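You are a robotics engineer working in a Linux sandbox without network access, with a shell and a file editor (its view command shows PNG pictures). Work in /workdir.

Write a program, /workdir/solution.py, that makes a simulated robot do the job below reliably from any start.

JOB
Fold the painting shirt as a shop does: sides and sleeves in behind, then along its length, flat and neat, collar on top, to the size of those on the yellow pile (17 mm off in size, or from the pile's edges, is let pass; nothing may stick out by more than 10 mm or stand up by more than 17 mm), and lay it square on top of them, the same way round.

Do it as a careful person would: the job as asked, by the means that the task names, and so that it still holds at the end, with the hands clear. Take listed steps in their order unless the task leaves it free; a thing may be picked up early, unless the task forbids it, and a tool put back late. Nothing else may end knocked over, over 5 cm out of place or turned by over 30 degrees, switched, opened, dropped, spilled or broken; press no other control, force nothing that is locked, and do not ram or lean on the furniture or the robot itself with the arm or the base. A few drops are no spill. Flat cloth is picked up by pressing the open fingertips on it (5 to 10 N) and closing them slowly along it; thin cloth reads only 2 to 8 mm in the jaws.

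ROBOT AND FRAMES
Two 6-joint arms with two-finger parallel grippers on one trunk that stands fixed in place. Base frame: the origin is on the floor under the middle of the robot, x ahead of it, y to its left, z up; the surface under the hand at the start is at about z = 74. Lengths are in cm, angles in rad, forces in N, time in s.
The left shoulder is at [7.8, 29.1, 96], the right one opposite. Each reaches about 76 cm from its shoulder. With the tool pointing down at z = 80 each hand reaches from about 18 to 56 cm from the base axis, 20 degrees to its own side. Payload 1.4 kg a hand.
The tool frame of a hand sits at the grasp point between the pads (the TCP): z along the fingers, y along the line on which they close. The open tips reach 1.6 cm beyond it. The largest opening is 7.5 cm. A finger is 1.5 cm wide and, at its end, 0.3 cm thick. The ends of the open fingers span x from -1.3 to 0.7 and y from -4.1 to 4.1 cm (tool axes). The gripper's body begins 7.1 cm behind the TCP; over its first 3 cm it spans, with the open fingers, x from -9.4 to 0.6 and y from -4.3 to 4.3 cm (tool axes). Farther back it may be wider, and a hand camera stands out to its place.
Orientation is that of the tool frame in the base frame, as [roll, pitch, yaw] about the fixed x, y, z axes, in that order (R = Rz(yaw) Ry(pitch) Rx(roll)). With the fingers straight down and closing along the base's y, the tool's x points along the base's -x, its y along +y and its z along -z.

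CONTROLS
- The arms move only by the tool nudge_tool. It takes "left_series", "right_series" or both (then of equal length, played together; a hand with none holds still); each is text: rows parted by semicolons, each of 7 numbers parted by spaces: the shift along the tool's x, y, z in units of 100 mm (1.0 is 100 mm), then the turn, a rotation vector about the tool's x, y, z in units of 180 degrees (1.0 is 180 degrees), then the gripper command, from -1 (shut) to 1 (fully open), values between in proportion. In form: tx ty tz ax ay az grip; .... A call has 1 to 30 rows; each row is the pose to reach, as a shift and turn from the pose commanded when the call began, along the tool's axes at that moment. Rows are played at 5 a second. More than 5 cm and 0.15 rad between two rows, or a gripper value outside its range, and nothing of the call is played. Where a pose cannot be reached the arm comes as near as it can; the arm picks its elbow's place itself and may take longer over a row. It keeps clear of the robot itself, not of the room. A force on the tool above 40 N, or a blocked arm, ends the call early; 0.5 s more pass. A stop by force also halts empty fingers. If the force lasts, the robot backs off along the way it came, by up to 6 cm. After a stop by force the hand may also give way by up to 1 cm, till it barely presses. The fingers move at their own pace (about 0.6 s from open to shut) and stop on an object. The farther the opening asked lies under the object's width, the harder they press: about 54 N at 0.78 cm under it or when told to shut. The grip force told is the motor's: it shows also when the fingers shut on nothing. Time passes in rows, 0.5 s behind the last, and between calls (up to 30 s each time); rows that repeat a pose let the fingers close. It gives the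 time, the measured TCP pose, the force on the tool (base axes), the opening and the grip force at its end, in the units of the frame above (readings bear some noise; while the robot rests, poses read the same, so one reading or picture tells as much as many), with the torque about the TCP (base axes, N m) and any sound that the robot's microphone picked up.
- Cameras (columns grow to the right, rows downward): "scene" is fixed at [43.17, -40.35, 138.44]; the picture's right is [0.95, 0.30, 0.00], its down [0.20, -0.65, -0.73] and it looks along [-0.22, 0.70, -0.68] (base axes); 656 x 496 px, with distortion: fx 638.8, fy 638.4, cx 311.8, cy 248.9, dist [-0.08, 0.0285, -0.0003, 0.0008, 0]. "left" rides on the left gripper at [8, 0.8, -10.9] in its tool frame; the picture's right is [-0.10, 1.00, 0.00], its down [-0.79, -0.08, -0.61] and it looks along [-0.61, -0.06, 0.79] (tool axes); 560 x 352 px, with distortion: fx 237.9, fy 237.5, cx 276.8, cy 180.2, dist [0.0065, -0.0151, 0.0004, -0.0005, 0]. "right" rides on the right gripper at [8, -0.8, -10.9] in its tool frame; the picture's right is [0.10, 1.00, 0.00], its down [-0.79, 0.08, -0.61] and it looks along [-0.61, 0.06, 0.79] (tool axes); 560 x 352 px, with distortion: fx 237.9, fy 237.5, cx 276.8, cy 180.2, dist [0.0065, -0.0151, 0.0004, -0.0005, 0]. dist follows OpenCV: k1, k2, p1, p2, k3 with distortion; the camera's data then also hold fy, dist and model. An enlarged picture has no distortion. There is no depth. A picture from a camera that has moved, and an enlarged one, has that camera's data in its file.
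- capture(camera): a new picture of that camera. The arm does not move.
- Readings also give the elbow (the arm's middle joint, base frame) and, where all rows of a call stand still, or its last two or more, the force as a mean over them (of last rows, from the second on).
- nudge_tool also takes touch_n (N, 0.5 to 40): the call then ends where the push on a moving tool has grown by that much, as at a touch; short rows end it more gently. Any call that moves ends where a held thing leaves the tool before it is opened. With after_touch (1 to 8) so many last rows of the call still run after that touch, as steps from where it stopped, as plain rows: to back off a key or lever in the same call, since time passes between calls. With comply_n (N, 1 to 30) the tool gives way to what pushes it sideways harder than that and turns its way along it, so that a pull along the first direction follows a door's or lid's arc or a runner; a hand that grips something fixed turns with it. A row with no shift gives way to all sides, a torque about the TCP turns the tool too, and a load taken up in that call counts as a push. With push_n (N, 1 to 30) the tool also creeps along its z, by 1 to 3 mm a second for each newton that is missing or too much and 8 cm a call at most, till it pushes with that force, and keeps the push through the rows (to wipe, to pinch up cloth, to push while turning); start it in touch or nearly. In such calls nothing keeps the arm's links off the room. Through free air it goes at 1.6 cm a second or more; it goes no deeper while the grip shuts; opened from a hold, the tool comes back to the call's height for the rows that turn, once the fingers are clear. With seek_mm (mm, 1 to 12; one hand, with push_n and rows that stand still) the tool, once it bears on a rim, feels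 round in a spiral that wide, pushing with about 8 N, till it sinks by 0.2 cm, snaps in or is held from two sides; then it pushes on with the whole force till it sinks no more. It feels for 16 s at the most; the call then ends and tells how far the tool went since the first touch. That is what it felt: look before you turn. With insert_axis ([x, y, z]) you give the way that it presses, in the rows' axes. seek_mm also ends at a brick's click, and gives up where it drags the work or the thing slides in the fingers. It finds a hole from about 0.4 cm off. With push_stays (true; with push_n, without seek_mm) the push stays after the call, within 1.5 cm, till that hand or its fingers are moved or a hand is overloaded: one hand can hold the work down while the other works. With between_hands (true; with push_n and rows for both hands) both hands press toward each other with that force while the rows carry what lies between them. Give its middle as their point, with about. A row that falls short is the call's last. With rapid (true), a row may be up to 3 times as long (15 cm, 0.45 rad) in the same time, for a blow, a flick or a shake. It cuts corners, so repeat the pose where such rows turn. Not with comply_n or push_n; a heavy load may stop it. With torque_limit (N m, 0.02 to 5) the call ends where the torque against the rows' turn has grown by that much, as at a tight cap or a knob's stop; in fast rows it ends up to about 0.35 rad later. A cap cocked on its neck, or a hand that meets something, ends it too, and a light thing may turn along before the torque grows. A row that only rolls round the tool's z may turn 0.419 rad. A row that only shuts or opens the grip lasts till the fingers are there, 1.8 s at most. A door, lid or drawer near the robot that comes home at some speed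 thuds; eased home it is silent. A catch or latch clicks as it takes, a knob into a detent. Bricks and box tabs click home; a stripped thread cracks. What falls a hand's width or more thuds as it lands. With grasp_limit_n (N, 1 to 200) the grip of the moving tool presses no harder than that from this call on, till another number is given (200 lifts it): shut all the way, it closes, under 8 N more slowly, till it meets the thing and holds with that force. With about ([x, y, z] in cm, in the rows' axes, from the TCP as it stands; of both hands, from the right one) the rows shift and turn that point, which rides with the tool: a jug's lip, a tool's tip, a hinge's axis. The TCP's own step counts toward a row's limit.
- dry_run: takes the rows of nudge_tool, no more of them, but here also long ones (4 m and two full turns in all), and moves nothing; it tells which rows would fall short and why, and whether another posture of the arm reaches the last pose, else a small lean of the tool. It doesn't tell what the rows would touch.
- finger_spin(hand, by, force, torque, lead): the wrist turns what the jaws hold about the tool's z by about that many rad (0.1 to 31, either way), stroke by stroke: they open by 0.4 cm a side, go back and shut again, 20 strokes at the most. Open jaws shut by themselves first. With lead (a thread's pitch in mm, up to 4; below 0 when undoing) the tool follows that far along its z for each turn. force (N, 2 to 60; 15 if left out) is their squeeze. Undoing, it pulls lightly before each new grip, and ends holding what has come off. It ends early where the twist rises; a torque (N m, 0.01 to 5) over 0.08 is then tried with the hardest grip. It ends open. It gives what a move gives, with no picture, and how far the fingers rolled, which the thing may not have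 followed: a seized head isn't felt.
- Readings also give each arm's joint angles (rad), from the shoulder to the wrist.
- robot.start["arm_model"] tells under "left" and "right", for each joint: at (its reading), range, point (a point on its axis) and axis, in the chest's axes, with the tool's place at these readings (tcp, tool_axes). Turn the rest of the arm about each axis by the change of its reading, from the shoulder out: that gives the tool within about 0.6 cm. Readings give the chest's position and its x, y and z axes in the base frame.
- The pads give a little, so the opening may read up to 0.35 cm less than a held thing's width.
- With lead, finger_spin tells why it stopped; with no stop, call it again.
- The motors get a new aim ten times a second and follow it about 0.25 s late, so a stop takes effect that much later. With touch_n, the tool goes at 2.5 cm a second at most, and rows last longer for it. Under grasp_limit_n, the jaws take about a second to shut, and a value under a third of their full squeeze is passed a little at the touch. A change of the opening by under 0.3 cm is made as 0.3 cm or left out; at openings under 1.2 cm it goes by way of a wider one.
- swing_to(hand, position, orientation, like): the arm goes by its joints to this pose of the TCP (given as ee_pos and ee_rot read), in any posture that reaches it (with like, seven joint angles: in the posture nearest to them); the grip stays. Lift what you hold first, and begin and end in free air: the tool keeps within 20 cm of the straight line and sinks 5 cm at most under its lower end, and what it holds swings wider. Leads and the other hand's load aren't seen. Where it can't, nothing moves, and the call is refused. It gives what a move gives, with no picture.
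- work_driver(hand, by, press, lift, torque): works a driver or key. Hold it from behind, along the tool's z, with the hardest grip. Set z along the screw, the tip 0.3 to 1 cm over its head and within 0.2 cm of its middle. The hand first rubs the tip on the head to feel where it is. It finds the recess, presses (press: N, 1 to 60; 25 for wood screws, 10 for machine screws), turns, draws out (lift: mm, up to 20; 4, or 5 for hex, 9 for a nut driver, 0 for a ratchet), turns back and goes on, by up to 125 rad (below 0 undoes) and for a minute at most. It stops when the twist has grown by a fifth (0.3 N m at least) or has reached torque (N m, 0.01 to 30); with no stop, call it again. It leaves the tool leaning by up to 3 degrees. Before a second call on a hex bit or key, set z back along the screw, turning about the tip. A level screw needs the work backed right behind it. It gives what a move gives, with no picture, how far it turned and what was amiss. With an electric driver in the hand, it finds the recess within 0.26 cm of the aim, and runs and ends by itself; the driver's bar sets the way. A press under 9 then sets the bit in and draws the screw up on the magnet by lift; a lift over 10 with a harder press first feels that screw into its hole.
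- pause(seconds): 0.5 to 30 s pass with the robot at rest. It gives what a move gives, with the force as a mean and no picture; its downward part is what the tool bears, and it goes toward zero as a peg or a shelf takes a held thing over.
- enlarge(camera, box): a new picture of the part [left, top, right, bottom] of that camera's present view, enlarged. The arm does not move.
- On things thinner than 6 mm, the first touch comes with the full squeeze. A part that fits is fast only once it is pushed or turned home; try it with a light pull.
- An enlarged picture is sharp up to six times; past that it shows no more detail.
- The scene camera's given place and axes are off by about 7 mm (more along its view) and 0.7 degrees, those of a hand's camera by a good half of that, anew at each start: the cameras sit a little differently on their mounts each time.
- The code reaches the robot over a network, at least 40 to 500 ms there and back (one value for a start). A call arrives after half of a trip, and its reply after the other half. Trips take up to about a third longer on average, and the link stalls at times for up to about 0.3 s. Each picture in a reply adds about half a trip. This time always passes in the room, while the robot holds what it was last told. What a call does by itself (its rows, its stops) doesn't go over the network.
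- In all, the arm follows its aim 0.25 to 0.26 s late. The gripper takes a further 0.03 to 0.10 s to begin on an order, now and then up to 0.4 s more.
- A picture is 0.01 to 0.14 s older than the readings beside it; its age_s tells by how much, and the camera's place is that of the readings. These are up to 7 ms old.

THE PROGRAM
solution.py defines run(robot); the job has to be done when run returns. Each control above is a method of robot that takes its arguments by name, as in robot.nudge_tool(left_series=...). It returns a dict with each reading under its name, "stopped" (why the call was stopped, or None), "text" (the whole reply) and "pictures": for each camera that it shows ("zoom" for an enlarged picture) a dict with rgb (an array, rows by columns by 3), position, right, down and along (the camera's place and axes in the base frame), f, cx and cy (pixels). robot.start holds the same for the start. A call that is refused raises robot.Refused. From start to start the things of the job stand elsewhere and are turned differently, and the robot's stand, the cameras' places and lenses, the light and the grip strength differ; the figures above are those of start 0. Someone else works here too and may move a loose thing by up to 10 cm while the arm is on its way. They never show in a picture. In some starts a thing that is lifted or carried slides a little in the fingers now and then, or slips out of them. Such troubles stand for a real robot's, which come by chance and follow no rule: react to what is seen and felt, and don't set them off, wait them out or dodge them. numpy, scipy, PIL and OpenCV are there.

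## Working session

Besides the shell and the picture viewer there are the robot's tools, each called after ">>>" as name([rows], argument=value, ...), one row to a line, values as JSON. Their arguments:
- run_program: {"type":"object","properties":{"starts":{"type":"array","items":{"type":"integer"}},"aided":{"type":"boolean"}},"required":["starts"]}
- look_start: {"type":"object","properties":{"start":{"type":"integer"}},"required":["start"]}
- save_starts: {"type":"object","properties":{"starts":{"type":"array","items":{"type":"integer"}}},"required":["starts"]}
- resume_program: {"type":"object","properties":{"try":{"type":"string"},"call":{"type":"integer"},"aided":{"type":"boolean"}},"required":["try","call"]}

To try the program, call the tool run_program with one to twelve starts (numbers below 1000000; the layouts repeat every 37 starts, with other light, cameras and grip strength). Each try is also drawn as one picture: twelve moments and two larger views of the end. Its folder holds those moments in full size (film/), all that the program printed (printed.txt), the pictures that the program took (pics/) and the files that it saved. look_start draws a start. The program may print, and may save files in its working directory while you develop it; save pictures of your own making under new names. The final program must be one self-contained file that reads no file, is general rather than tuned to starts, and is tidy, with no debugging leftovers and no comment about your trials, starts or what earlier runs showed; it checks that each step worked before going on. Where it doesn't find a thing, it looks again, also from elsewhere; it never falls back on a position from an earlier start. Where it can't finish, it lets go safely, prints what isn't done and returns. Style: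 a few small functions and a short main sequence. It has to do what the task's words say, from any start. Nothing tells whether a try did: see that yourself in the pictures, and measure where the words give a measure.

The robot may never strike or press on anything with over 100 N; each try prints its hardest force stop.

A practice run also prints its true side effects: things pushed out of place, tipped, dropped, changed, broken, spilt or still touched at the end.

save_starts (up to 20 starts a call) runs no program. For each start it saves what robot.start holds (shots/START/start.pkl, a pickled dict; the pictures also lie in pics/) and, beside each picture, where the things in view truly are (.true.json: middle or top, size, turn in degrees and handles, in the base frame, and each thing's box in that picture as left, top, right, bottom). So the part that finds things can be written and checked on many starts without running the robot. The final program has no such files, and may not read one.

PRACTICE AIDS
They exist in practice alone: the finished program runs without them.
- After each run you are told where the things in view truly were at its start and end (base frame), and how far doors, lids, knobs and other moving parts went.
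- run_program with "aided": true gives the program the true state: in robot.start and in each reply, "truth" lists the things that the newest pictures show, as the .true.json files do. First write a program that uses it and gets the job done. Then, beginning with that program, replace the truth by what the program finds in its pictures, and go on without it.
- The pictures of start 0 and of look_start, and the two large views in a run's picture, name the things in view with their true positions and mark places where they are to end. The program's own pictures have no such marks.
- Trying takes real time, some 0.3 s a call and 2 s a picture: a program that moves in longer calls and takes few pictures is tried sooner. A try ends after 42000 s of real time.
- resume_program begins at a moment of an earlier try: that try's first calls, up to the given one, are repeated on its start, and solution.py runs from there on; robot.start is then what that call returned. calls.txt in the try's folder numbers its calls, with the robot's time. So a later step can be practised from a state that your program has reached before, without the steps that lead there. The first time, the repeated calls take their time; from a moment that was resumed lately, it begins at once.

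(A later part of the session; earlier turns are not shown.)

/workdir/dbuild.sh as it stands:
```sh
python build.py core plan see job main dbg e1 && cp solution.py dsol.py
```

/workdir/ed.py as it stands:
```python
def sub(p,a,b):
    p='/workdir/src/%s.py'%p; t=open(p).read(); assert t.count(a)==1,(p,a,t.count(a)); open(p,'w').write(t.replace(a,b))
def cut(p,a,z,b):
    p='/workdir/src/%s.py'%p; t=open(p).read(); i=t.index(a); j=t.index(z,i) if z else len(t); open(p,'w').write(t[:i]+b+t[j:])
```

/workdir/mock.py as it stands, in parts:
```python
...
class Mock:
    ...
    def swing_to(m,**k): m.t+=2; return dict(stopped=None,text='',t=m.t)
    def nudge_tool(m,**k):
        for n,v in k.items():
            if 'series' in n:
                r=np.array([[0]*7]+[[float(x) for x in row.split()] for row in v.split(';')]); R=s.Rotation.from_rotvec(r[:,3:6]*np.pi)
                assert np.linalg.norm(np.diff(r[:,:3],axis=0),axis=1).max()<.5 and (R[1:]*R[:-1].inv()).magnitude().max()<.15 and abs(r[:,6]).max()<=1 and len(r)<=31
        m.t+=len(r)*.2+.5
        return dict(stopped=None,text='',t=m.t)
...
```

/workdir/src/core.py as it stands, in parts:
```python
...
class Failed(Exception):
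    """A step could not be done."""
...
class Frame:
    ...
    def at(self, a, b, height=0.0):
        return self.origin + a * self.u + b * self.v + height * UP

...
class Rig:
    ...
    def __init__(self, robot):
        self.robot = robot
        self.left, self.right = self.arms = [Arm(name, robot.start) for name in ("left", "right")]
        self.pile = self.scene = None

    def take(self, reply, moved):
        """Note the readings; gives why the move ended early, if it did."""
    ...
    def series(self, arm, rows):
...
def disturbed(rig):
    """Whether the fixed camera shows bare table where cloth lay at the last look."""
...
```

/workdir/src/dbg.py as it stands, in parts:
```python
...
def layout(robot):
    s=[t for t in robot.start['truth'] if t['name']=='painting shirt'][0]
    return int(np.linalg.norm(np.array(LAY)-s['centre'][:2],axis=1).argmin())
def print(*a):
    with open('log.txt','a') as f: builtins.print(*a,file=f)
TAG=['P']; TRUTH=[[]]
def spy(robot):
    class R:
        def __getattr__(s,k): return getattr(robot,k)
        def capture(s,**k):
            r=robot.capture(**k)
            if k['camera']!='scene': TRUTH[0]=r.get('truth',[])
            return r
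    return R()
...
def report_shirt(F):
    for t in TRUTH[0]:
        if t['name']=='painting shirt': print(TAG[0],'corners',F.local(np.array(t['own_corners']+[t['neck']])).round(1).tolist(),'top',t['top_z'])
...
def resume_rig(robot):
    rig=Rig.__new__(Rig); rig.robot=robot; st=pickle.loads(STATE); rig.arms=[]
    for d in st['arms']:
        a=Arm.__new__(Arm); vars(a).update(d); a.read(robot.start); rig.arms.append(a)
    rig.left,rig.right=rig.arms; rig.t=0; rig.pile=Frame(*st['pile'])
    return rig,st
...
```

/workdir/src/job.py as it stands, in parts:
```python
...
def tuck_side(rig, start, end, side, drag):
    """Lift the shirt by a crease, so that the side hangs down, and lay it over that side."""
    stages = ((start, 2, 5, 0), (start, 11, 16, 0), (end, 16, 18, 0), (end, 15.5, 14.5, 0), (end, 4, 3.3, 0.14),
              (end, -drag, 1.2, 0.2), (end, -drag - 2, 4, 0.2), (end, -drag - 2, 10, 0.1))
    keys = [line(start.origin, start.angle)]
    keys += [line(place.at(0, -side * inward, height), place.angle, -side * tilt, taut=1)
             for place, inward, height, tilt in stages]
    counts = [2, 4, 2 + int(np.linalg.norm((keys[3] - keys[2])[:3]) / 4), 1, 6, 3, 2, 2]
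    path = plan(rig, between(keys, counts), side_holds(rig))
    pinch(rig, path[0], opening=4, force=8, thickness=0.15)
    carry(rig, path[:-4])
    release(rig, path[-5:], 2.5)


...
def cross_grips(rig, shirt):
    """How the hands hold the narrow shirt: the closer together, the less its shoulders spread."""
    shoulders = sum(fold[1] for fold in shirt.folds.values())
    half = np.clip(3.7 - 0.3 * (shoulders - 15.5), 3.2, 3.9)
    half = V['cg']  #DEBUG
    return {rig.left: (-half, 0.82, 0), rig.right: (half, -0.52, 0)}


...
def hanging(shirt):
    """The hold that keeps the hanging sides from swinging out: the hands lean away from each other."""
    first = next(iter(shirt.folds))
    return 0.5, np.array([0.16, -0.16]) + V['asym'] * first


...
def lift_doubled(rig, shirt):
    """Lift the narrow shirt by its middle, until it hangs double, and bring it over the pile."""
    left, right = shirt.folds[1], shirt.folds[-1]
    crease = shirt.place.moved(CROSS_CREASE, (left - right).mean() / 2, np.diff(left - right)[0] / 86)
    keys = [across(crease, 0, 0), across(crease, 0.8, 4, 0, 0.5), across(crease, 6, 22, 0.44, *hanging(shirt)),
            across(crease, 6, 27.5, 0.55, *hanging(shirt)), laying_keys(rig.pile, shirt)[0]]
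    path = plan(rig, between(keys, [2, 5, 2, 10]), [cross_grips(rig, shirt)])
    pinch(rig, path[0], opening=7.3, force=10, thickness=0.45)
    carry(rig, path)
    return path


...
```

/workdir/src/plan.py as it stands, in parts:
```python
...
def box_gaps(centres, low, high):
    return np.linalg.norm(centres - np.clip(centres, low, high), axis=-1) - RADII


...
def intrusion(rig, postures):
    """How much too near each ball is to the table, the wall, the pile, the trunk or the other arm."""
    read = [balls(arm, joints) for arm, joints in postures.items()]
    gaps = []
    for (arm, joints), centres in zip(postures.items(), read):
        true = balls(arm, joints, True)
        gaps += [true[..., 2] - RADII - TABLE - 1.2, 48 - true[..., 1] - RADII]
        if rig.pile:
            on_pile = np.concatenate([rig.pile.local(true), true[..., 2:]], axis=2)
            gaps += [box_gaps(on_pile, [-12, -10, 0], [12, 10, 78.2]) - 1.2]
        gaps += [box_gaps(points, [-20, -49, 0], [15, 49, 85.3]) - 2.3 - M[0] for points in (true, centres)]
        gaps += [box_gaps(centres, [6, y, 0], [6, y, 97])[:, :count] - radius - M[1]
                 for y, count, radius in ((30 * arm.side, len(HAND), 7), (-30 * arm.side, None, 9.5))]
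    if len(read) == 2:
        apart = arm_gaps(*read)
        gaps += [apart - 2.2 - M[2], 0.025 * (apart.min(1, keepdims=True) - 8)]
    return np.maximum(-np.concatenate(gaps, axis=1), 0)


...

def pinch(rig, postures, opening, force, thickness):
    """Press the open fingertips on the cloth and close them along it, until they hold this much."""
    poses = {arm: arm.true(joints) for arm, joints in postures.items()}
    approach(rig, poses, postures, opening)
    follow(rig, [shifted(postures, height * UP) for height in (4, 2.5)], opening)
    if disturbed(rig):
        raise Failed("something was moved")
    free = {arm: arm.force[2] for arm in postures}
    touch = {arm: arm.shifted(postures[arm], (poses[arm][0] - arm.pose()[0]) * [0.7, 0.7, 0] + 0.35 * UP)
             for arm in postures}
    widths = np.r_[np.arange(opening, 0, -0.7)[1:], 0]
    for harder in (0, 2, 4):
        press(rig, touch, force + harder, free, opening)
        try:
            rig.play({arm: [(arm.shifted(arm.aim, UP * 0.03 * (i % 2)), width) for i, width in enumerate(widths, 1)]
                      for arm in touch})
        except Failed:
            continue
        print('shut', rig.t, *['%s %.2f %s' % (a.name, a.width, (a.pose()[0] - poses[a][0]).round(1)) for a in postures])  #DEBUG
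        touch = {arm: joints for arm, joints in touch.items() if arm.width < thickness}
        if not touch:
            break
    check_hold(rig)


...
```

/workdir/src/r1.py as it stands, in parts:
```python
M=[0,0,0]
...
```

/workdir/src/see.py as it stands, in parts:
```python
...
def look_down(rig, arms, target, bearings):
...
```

```bash
cd /workdir; mkdir -p old/v9; cp src/*.py old/v9/; python - <<'P'
from ed import *
sub('plan',"gaps += [box_gaps(points, [-20, -49, 0], [15, 49, 85.3]) - 2.3 - M[0] for points in (true, centres)]",
"gaps += [box_gaps(points, [-20, -49, 0], [15, 49, 85.3]) - room\n                 for points, room in ((true, 2.3), (centres, rig.trunk_room))]")
sub('plan'," - radius - M[1]"," - radius")
sub('plan'," - 2.2 - M[2]"," - 2.2")
sub('core',"        self.pile = self.scene = None\n","        self.pile = self.scene = None\n        self.trunk_room = 3.0\n")
sub('plan','''def pinch(rig, postures, opening, force, thickness):
    """Press the open fingertips on the cloth and close them along it, until they hold this much."""
    poses =''','''def rehearse(rig, path):
    """Ask the robot whether this path keeps clear of its trunk; if not, later plans leave more room."""
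    rows = {arm.name + "_series": rig.series(arm, [np.r_[postures[arm], 0] for postures in path[:30]])
            for arm in path[0]}
    text = rig.robot.dry_run(**rows)["text"]; print('dry', text[:200])  #DEBUG
    if "robot's body" in rig.robot.dry_run(**rows)["text"]:
        rig.trunk_room += 1
        raise Failed("the hands would meet the trunk")


def pinch(rig, path, opening, force, thickness):
    """Where path begins, press the open fingertips on the cloth and close them, until they hold this much."""
    postures = path[0]
    poses =''')
sub('plan','''    if disturbed(rig):
        raise Failed("something was moved")
    free =''','''    rehearse(rig, path)
    if disturbed(rig):
        raise Failed("something was moved")
    free =''')
sub('job',"pinch(rig, path[0], opening=4,","pinch(rig, path, opening=4,")
sub('job',"pinch(rig, path[0], opening=7.3,","pinch(rig, path, opening=7.3,")
sub('job',"""    half = np.clip(3.7 - 0.3 * (shoulders - 15.5), 3.2, 3.9)
    half = V['cg']  #DEBUG
""","""    half = np.clip(3.85 - 0.3 * (shoulders - 15.6), 3.4, 4.15)
    print('half', half)  #DEBUG
""")
sub('job',"np.array([0.16, -0.16]) + V['asym'] * first","np.array([0.14, -0.14]) + 0.06 * first")
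P
cat > src/e1.py <<'P'

V={}
BASE={}
VAR={}
def check(rig,tag):
    TAG[0]=tag; look_down(rig,[rig.right],rig.pile.at(0,0,5),(.7,-.7)); report_shirt(rig.pile)
def extra(rig): rig.pile and report_shirt(rig.pile)
main=run
def run(robot):
    robot=spy(robot); V.update(BASE); V.update(VAR.get(layout(robot),{})); print(VAR.get(layout(robot))); globals().update({k:v for k,v in V.items() if k.isupper()}); t=time.time()
    main(robot); print('real',time.time()-t)
P
sed -i 's/    def nudge_tool(m,\*\*k):/    def dry_run(m,**k): return dict(text="")\n    def nudge_tool(m,**k):/' mock.py
sed -i "s/rig.t=0; rig.pile=Frame/rig.t=0; rig.trunk_room=3.0; rig.pile=Frame/" src/dbg.py
bash dbuild.sh; nproc; export OMP_NUM_THREADS=1; time (for k in 0 1 2 3; do python mock.py $(seq $k 4 36) > m$k.txt 2>&1 & done; wait); cat m0.txt m1.txt m2.txt m3.txt | sort -n | cut -c1-230
```

```text
2

 0 0.8/1.2@23 g4 | 0.9/1.5@9 g5 | push to (36.9 -25.9 -4) | 0.0/0.0@0 | 0.0/0.3@16 g7 | 0.7/0.7@0 g4 | 0.0/0.0@14 | push to (34.3 -35.6 -26) | 0.0/0.0@18 | 
 1 1.9/1.9@0 g2 | 1.0/1.4@9 g4 | push to (42.7 -30.2 11) | 0.0/0.0@0 | 0.1/0.3@16 g7 | 0.7/0.7@0 g4 | 0.0/0.0@14 | push to (42.2 -46.2 -15) | 0.0/0.0@0 | 
 2 1.2/1.4@6 g3 | 1.0/1.6@9 g5 | push to (31.2 -29.7 13) | 0.0/0.0@0 | 0.0/0.6@12 g7 | 0.7/0.7@0 g4 | 0.0/0.3@7 | push to (33.9 -48.5 3) | 0.0/0.0@0 | 
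 3 1.2/1.6@6 g4 | 0.9/1.5@9 g5 | push to (38.0 -33.2 11) | 0.0/0.0@0 | 0.0/0.3@16 g7 | 0.7/0.7@0 g4 | 0.0/0.0@14 | push to (37.2 -46.2 -18) | 0.0/0.0@0 | 
 4 travel via left [-0.06  0.59  1.35  1.16  1.14  1.7 ] [-0.45 -0.01  1.85  1.18  0.85  1.4 ] | travel via left [-0.06  0.59  1.35  1.16  1.14  1.7 ] [-0.43  0.52  2.08  0.48  0.61  1.7 ] | 1.4/2.1@6 g3 | 1.2/1.5@9 g4 | push to (
 5 1.5/1.9@6 g3 | 1.3/1.7@10 g2 | push to (44.3 -26.7 9) | 0.0/0.0@0 | 0.0/0.3@16 g7 | 0.7/0.7@0 g4 | 0.0/0.0@14 | push to (40.9 -48.4 -27) | 0.0/0.0@28 | 
 6 1.4/1.7@20 g3 | 1.0/1.7@9 g4 | push to (44.3 -25.5 14) | 0.0/0.0@0 | 0.0/0.3@16 g7 | 0.7/0.7@0 g4 | 0.0/0.0@14 | push to (45.1 -38.5 -7) | 0.0/0.0@20 | 
 7 travel via left [-0.52 -0.32  2.11  1.25  0.83  1.4 ] [-0.46  0.3   2.43  0.37  0.61  1.7 ] | 1.4/1.7@6 g2 | 0.9/1.4@9 g5 | 0.0/0.7@12 g7 | 0.7/0.7@0 g4 | 0.0/0.0@11 | 
 8 0.4/1.2@8 g5 | 0.8/1.4@9 g5 | push to (39.0 -29.6 2) | 0.0/0.0@0 | 0.0/0.3@16 g7 | 0.7/0.7@0 g4 | 0.0/0.0@14 | push to (34.8 -45.0 -33) | 0.0/0.0@23 | 
 9 1.4/1.6@6 g3 | 1.3/1.8@9 g2 | 0.0/0.6@12 g7 | 0.7/0.7@0 g4 | 0.0/0.0@14 | 
 10 1.5/1.6@20 g2 | 1.0/1.6@9 g5 | push to (37.7 -32.9 12) | 0.0/0.0@0 | 0.0/0.3@16 g7 | 0.7/0.7@0 g4 | 0.0/0.0@14 | push to (38.6 -36.8 14) | 0.0/0.0@0 | 
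 11 1.5/2.0@21 g2 | 1.0/1.9@9 g4 | push to (49.0 -21.6 9) | 0.3/0.3@0 | 0.0/0.3@16 g7 | 0.7/0.7@0 g4 | 0.1/0.2@11 | push to (50.6 -31.5 9) | 0.0/0.0@0 | 
 12 1.1/1.4@6 g4 | 0.9/1.6@9 g5 | push to (44.1 -25.1 15) | 0.0/0.0@23 | 0.0/0.3@16 g7 | 0.7/0.7@0 g4 | 0.0/0.0@14 | push to (43.4 -41.1 -20) | 0.0/0.0@23 | 
 13 1.1/1.6@20 g3 | 1.0/1.6@9 g5 | push to (37.1 -32.6 10) | 0.1/0.1@0 | 0.0/0.3@16 g7 | 0.7/0.7@0 g4 | 0.0/0.0@14 | push to (38.8 -42.4 10) | 0.0/0.0@0 | 
 14 1.1/1.3@22 g3 | 1.1/1.5@9 g4 | push to (49.6 -23.5 9) | 0.0/0.2@28 | 0.2/0.3@16 g7 | 0.7/0.7@0 g4 | 0.1/0.2@14 | push to (46.2 -45.2 -27) | 0.0/0.3@28 | 
 15 1.4/1.6@21 g3 | 1.0/1.6@9 g5 | push to (37.2 -33.0 7) | 0.0/0.0@0 | 0.0/0.3@16 g7 | 0.7/0.7@0 g4 | 0.0/0.0@14 | push to (38.0 -46.0 0) | 0.0/0.0@0 | 
 16 1.4/1.4@0 g2 | 1.0/1.6@9 g5 | push to (31.3 -24.4 13) | 0.0/0.0@0 | 0.0/0.6@12 g7 | 0.7/0.7@0 g4 | 0.0/0.1@7 | push to (32.0 -31.4 -2) | 0.0/0.0@0 | 
 17 0.7/1.2@6 g5 | 0.8/1.4@9 g5 | push to (37.3 -30.4 7) | 0.0/0.0@0 | 0.0/0.3@16 g7 | 0.7/0.7@0 g4 | 0.0/0.0@14 | push to (35.7 -46.3 -19) | 0.0/0.0@0 | 
 18 1.4/1.9@23 g2 | 1.2/1.9@10 g2 | push to (45.8 -25.8 13) | 0.0/0.1@18 | 0.0/0.3@16 g7 | 0.7/0.7@0 g4 | 0.0/0.1@14 | push to (46.1 -35.8 -9) | 0.0/0.0@18 | 
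 19 1.2/1.6@23 g2 | 1.2/1.8@9 g3 | push to (38.0 -30.5 12) | 0.3/0.3@0 | 0.0/0.3@16 g7 | 0.7/0.7@0 g4 | 0.0/0.0@14 | push to (41.5 -43.0 19) | 0.0/0.0@0 | 
 20 travel via left [-0.65 -0.43  2.2   1.34  0.81  1.4 ] [-0.54  0.22  2.53  0.41  0.61  1.7 ] | 1.6/1.7@6 g2 | 0.9/1.2@9 g4 | push to (36.7 -29.4 8) | 0.0/0.0@0 | 0.0/0.3@12 g7 | 0.7/0.7@0 g4 | 0.0/0.0@14 | push to (37.2 -36.4 0
 21 1.1/1.3@6 g4 | 1.0/1.5@9 g5 | push to (39.0 -28.5 16) | 0.2/0.2@0 | 0.0/0.3@13 g7 | 0.7/0.7@0 g4 | 0.0/0.0@14 | push to (41.6 -35.0 28) | 0.0/0.0@0 | 
 22 1.0/1.4@22 g4 | 1.0/1.6@9 g5 | push to (36.2 -30.5 -3) | 0.0/0.0@0 | 0.0/0.3@14 g7 | 0.7/0.7@0 g4 | 0.0/0.0@14 | push to (33.8 -40.2 -25) | 0.0/0.0@16 | 
 23 1.0/1.3@22 g4 | 1.0/1.5@9 g5 | push to (31.3 -25.1 13) | 0.0/0.0@0 | 0.0/0.6@12 g7 | 0.7/0.7@0 g4 | 0.0/0.1@7 | push to (32.0 -32.1 -2) | 0.0/0.0@0 | 
 24 0.8/1.2@9 g5 | 0.8/1.4@9 g5 | push to (30.4 -32.4 7) | 0.0/0.0@0 | 0.0/0.6@12 g7 | 0.7/0.7@0 g4 | 0.0/0.4@7 | push to (30.9 -36.4 7) | 0.0/0.0@11 | 
 25 0.9/1.2@23 g4 | 1.0/1.4@9 g4 | push to (35.7 -30.4 -1) | 0.0/0.0@0 | 0.0/0.3@13 g7 | 0.7/0.7@0 g4 | 0.0/0.0@14 | push to (36.5 -40.4 10) | 0.0/0.0@0 | 
 26 1.3/1.5@6 g3 | 0.9/1.6@9 g5 | push to (30.6 -30.8 7) | 0.0/0.0@0 | 0.0/0.5@12 g7 | 0.7/0.7@0 g4 | 0.0/0.3@7 | push to (32.2 -40.7 12) | 0.0/0.0@0 | 
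 27 1.3/1.4@6 g4 | 1.0/1.6@9 g5 | push to (39.6 -31.1 11) | 0.0/0.0@0 | 0.0/0.3@16 g7 | 0.7/0.7@0 g4 | 0.0/0.0@14 | push to (40.0 -41.1 -6) | 0.0/0.0@0 | 
 28 1.5/1.7@6 g2 | 1.0/1.8@9 g4 | push to (36.6 -32.3 3) | 0.1/0.1@0 | 0.0/0.3@16 g7 | 0.7/0.7@0 g4 | 0.0/0.0@14 | push to (38.5 -42.1 19) | 0.0/0.0@0 | 
 29 0.9/1.2@23 g5 | 0.9/1.4@9 g5 | push to (35.2 -22.1 -1) | 0.0/0.0@0 | 0.0/0.4@13 g7 | 0.7/0.7@0 g4 | 0.0/0.0@14 | push to (32.7 -34.8 -22) | 0.0/0.0@0 | 
 30 1.3/1.4@6 g3 | 0.9/1.5@9 g5 | push to (34.7 -31.1 -1) | 0.0/0.0@0 | 0.0/0.5@13 g7 | 0.7/0.7@0 g4 | 0.0/0.0@14 | push to (34.8 -38.1 3) | 0.0/0.0@0 | 
 31 1.2/1.4@22 g4 | 1.0/1.6@9 g5 | 0.1/0.3@16 g7 | 0.7/0.7@0 g4 | 0.0/0.0@14 | 
 32 0.9/1.3@22 g4 | 1.0/1.5@9 g4 | push to (37.0 -29.4 6) | 0.0/0.0@0 | 0.0/0.3@16 g7 | 0.7/0.7@0 g4 | 0.0/0.0@14 | push to (33.8 -45.1 -29) | 0.0/0.0@21 | 
 33 1.1/1.5@6 g4 | 1.0/1.6@9 g5 | push to (36.2 -30.4 -4) | 0.0/0.0@0 | 0.0/0.3@13 g7 | 0.7/0.7@0 g4 | 0.0/0.0@14 | push to (35.3 -43.4 -4) | 0.0/0.0@0 | 
 34 1.5/1.5@0 g4 | 0.9/1.6@9 g5 | push to (36.8 -30.2 -3) | 0.0/0.0@0 | 0.0/0.3@16 g7 | 0.7/0.7@0 g4 | 0.0/0.0@14 | push to (35.5 -37.1 -18) | 0.0/0.0@13 | 
 35 1.2/1.5@6 g4 | 1.1/1.7@9 g4 | push to (41.5 -25.0 7) | 0.0/0.0@18 | 0.0/0.3@16 g7 | 0.7/0.7@0 g4 | 0.0/0.0@14 | push to (40.8 -35.0 -15) | 0.0/0.0@18 | 
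 36 1.7/2.1@2 g2 | 1.1/1.9@9 g4 | push to (41.7 -29.5 12) | 0.4/0.4@0 | 0.0/0.3@16 g7 | 0.7/0.7@0 g4 | 0.0/0.0@14 | push to (44.7 -39.0 23) | 0.0/0.0@0 | 
real	7m30.658s
user	14m49.673s
sys	0m0.302s
```

>>> run_program(starts=[443,445,448,451,453,455,460,462,464,468,470,474], aided=true)

```text
start 443: the program ran to its end; ended at 261 s after 174 calls; force stops 0; side effects: none; picture: runs/040_start443/film.png
truly, at the start (base frame, cm): painting shirt middle [50.1, 7.1, 74.2], its own corners (two of the hem, then the upper outer ends) [[28.7, 26.0, 74.2], [25.4, -7.2, 74.2], [59.0, -19.1, 74.3], [63.9, 31.1, 74.3]], the middle of its top edge [70.3, 5.2, 74.2], 100% lying open; folded painting shirt middle [44.0, -39.5, 77.1], turned -64.0 degrees; folded painting shirt middle [44.7, -39.0, 75.0], turned -67.0 degrees
truly, at the end (base frame, cm): painting shirt middle [42.9, -40.6, 79.3], its own corners (two of the hem, then the upper outer ends) [[49.8, -32.5, 78.8], [52.2, -38.0, 78.7], [45.4, -34.6, 80.1], [50.4, -40.9, 79.3]], the middle of its top edge [53.0, -37.0, 78.3], 27% lying open; folded painting shirt middle [43.8, -40.0, 77.1], turned -67.0 degrees; folded painting shirt middle [44.7, -39.6, 75.0], turned -67.0 degrees

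start 445: the program ran to its end; ended at 272 s after 176 calls; force stops 0; side effects: none; picture: runs/040_start445/film.png
truly, at the start (base frame, cm): painting shirt middle [42.0, -0.6, 74.2], its own corners (two of the hem, then the upper outer ends) [[19.7, 17.1, 74.2], [18.1, -16.1, 74.2], [52.2, -26.4, 74.3], [54.7, 24.0, 74.3]], the middle of its top edge [62.3, -1.6, 74.2], 100% lying open; folded painting shirt middle [41.2, -46.1, 77.1], turned -103.0 degrees; folded painting shirt middle [42.2, -46.2, 75.0], turned -105.0 degrees
truly, at the end (base frame, cm): painting shirt middle [41.3, -45.1, 79.3], its own corners (two of the hem, then the upper outer ends) [[51.4, -45.0, 78.7], [49.7, -48.0, 78.9], [46.6, -41.1, 79.8], [43.0, -50.8, 79.6]], the middle of its top edge [51.9, -48.4, 78.3], 26% lying open; folded painting shirt middle [42.5, -45.8, 77.1], turned -105.0 degrees; folded painting shirt middle [43.5, -46.1, 75.0], turned -105.0 degrees

start 448: the program ran to its end; ended at 246 s after 166 calls; force stops 0; side effects: none; picture: runs/040_start448/film.png
truly, at the start (base frame, cm): painting shirt middle [51.6, 15.1, 74.2], its own corners (two of the hem, then the upper outer ends) [[28.1, 31.3, 74.2], [28.8, -2.0, 74.2], [63.6, -9.9, 74.3], [62.6, 40.6, 74.3]], the middle of its top edge [71.9, 15.5, 74.2], 100% lying open; folded painting shirt middle [38.6, -28.6, 77.1], turned -60.0 degrees; folded painting shirt middle [39.2, -28.1, 75.0], turned -62.0 degrees
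truly, at the end (base frame, cm): painting shirt middle [37.0, -28.9, 79.3], its own corners (two of the hem, then the upper outer ends) [[43.5, -19.8, 78.7], [49.4, -28.2, 78.5], [38.0, -22.6, 79.1], [42.5, -32.6, 79.7]], the middle of its top edge [46.4, -24.3, 79.1], 26% lying open; folded painting shirt middle [38.2, -28.6, 77.1], turned -64.0 degrees; folded painting shirt middle [38.9, -28.4, 75.0], turned -64.0 degrees

start 451: the program ran to its end; ended at 218 s after 140 calls; force stops 0; side effects: none; picture: runs/040_start451/film.png
truly, at the start (base frame, cm): painting shirt middle [44.4, 13.0, 74.2], its own corners (two of the hem, then the upper outer ends) [[22.4, 31.1, 74.2], [20.2, -2.1, 74.2], [54.2, -13.0, 74.3], [57.5, 37.4, 74.3]], the middle of its top edge [64.7, 11.6, 74.2], 100% lying open; folded painting shirt middle [32.8, -21.8, 77.1], turned -91.0 degrees; folded painting shirt middle [33.8, -21.7, 75.0], turned -94.0 degrees
truly, at the end (base frame, cm): painting shirt middle [31.9, -22.9, 79.6], its own corners (two of the hem, then the upper outer ends) [[40.9, -23.7, 78.5], [41.1, -27.4, 78.3], [35.8, -19.8, 79.1], [34.6, -26.0, 80.2]], the middle of its top edge [41.9, -22.6, 78.3], 24% lying open; folded painting shirt middle [32.8, -21.8, 77.1], turned -91.0 degrees; folded painting shirt middle [33.8, -21.7, 75.0], turned -94.0 degrees

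start 453: the program ran to its end; ended at 319 s after 187 calls; force stops 0; side effects: none; picture: runs/040_start453/film.png
truly, at the start (base frame, cm): painting shirt middle [44.8, 6.5, 74.2], its own corners (two of the hem, then the upper outer ends) [[23.1, 25.0, 74.2], [20.4, -8.2, 74.2], [54.2, -19.5, 74.3], [58.3, 30.8, 74.3]], the middle of its top edge [65.0, 4.9, 74.2], 100% lying open; folded painting shirt middle [33.3, -33.7, 77.1], turned -81.0 degrees; folded painting shirt middle [34.4, -32.6, 75.0], turned -84.0 degrees
truly, at the end (base frame, cm): painting shirt middle [32.4, -33.3, 79.4], its own corners (two of the hem, then the upper outer ends) [[40.8, -30.0, 78.6], [40.2, -34.9, 78.5], [36.0, -28.3, 80.4], [37.0, -31.1, 79.4]], the middle of its top edge [44.1, -34.7, 78.3], 29% lying open; folded painting shirt middle [33.3, -33.3, 77.1], turned -84.0 degrees; folded painting shirt middle [34.6, -32.7, 75.0], turned -85.0 degrees

start 455: the program ran to its end; ended at 284 s after 176 calls; force stops 0; side effects: none; picture: runs/040_start455/film.png
truly, at the start (base frame, cm): painting shirt middle [46.8, 12.1, 74.2], its own corners (two of the hem, then the upper outer ends) [[21.6, 25.5, 74.2], [26.1, -7.5, 74.2], [61.6, -11.4, 74.3], [54.8, 38.6, 74.3]], the middle of its top edge [66.9, 14.8, 74.2], 100% lying open; folded painting shirt middle [49.5, -32.7, 77.1], turned -78.0 degrees; folded painting shirt middle [50.6, -31.5, 75.0], turned -81.0 degrees
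truly, at the end (base frame, cm): painting shirt middle [47.2, -32.9, 79.4], its own corners (two of the hem, then the upper outer ends) [[55.7, -27.4, 78.5], [55.2, -32.6, 78.6], [50.6, -27.1, 79.5], [50.7, -34.1, 79.0]], the middle of its top edge [59.1, -32.5, 78.3], 27% lying open; folded painting shirt middle [48.6, -32.7, 77.1], turned -80.0 degrees; folded painting shirt middle [49.6, -31.7, 75.0], turned -81.0 degrees

start 460: the program ran to its end; ended at 218 s after 145 calls; force stops 0; side effects: none; picture: runs/040_start460/film.png
truly, at the start (base frame, cm): painting shirt middle [46.9, 1.8, 74.2], its own corners (two of the hem, then the upper outer ends) [[22.3, 16.2, 74.2], [25.4, -17.0, 74.2], [60.7, -22.3, 74.3], [56.0, 27.9, 74.3]], the middle of its top edge [67.1, 3.6, 74.2], 100% lying open; folded painting shirt middle [31.0, -31.7, 77.1], turned -90.0 degrees; folded painting shirt middle [32.0, -31.4, 75.0], turned -92.0 degrees
truly, at the end (base frame, cm): painting shirt middle [30.4, -31.9, 79.4], its own corners (two of the hem, then the upper outer ends) [[38.8, -30.1, 78.6], [38.5, -33.6, 78.6], [35.0, -26.2, 80.0], [34.7, -36.3, 79.4]], the middle of its top edge [42.0, -32.2, 78.3], 27% lying open; folded painting shirt middle [31.0, -31.7, 77.1], turned -90.0 degrees; folded painting shirt middle [32.0, -31.4, 75.0], turned -92.0 degrees

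start 462: the program ran to its end; ended at 291 s after 171 calls; force stops 0; side effects: none; picture: runs/040_start462/film.png
truly, at the start (base frame, cm): painting shirt middle [52.3, 10.9, 74.2], its own corners (two of the hem, then the upper outer ends) [[27.7, 25.4, 74.2], [30.8, -7.8, 74.2], [66.0, -13.2, 74.3], [61.4, 37.0, 74.3]], the middle of its top edge [72.5, 12.7, 74.2], 100% lying open; folded painting shirt middle [45.1, -35.5, 77.1], turned -97.0 degrees; folded painting shirt middle [46.1, -35.8, 75.0], turned -99.0 degrees
truly, at the end (base frame, cm): painting shirt middle [44.2, -33.8, 79.4], its own corners (two of the hem, then the upper outer ends) [[54.4, -32.9, 78.8], [53.9, -38.9, 78.6], [48.1, -27.5, 79.6], [49.8, -38.2, 79.5]], the middle of its top edge [54.8, -34.9, 78.7], 25% lying open; folded painting shirt middle [46.2, -34.1, 77.1], turned -96.0 degrees; folded painting shirt middle [47.1, -34.5, 75.0], turned -96.0 degrees

start 464: the program ran to its end; ended at 249 s after 165 calls; force stops 0; side effects: none; picture: runs/040_start464/film.png
truly, at the start (base frame, cm): painting shirt middle [42.2, 13.9, 74.2], its own corners (two of the hem, then the upper outer ends) [[20.3, 32.2, 74.2], [17.9, -1.1, 74.2], [51.8, -12.1, 74.3], [55.5, 38.2, 74.3]], the middle of its top edge [62.4, 12.4, 74.2], 100% lying open; folded painting shirt middle [36.0, -37.0, 77.1], turned -87.0 degrees; folded painting shirt middle [37.1, -36.4, 75.0], turned -90.0 degrees
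truly, at the end (base frame, cm): painting shirt middle [34.9, -37.1, 79.4], its own corners (two of the hem, then the upper outer ends) [[42.9, -35.9, 78.4], [42.2, -37.5, 78.3], [37.9, -34.8, 79.0], [38.6, -41.7, 79.6]], the middle of its top edge [46.7, -37.0, 78.3], 26% lying open; folded painting shirt middle [36.2, -36.7, 77.1], turned -89.0 degrees; folded painting shirt middle [37.2, -36.6, 75.0], turned -90.0 degrees

start 468: the program ran to its end; ended at 281 s after 171 calls; force stops 0; side effects: none; picture: runs/040_start468/film.png
truly, at the start (base frame, cm): painting shirt middle [47.0, 6.8, 74.2], its own corners (two of the hem, then the upper outer ends) [[20.0, 16.0, 74.2], [29.7, -15.9, 74.2], [65.3, -14.0, 74.3], [50.6, 34.3, 74.3]], the middle of its top edge [66.4, 12.7, 74.2], 100% lying open; folded painting shirt middle [29.8, -37.6, 77.1], turned -81.0 degrees; folded painting shirt middle [30.9, -36.4, 75.0], turned -83.0 degrees
truly, at the end (base frame, cm): painting shirt middle [28.7, -37.7, 79.3], its own corners (two of the hem, then the upper outer ends) [[37.3, -37.0, 78.4], [36.8, -39.5, 78.7], [31.9, -30.5, 79.9], [35.4, -42.3, 79.2]], the middle of its top edge [40.5, -37.2, 78.3], 27% lying open; folded painting shirt middle [29.8, -37.5, 77.1], turned -83.0 degrees; folded painting shirt middle [31.0, -36.8, 75.0], turned -84.0 degrees

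start 470: the program ran to its end; ended at 249 s after 171 calls; force stops 0; side effects: none; picture: runs/040_start470/film.png
truly, at the start (base frame, cm): painting shirt middle [43.3, 2.0, 74.2], its own corners (two of the hem, then the upper outer ends) [[21.4, 20.2, 74.2], [19.1, -13.0, 74.2], [53.0, -24.0, 74.3], [56.5, 26.3, 74.3]], the middle of its top edge [63.5, 0.5, 74.2], 100% lying open; folded painting shirt middle [31.2, -41.9, 77.1], turned -75.0 degrees; folded painting shirt middle [32.2, -40.7, 75.0], turned -78.0 degrees
truly, at the end (base frame, cm): painting shirt middle [29.6, -42.1, 79.4], its own corners (two of the hem, then the upper outer ends) [[36.7, -39.5, 79.0], [37.9, -40.9, 78.7], [34.1, -37.5, 80.6], [31.9, -34.9, 80.9]], the middle of its top edge [41.6, -42.6, 78.3], 28% lying open; folded painting shirt middle [30.8, -41.4, 77.1], turned -79.0 degrees; folded painting shirt middle [31.9, -40.3, 75.0], turned -79.0 degrees

start 474: the program ran to its end; ended at 274 s after 185 calls; force stops 0; side effects: none; picture: runs/040_start474/film.png
truly, at the start (base frame, cm): painting shirt middle [43.3, -2.7, 74.2], its own corners (two of the hem, then the upper outer ends) [[20.9, 14.9, 74.2], [19.5, -18.4, 74.2], [53.7, -28.4, 74.3], [55.8, 22.0, 74.3]], the middle of its top edge [63.6, -3.6, 74.2], 100% lying open; folded painting shirt middle [33.6, -38.9, 77.1], turned -84.0 degrees; folded painting shirt middle [34.8, -38.1, 75.0], turned -87.0 degrees
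truly, at the end (base frame, cm): painting shirt middle [32.5, -39.0, 79.4], its own corners (two of the hem, then the upper outer ends) [[41.3, -38.3, 78.6], [40.0, -40.3, 79.4], [36.0, -33.6, 79.7], [37.7, -44.5, 79.5]], the middle of its top edge [44.0, -39.4, 78.3], 26% lying open; folded painting shirt middle [33.6, -38.6, 77.1], turned -87.0 degrees; folded painting shirt middle [34.9, -38.0, 75.0], turned -87.0 degrees
```

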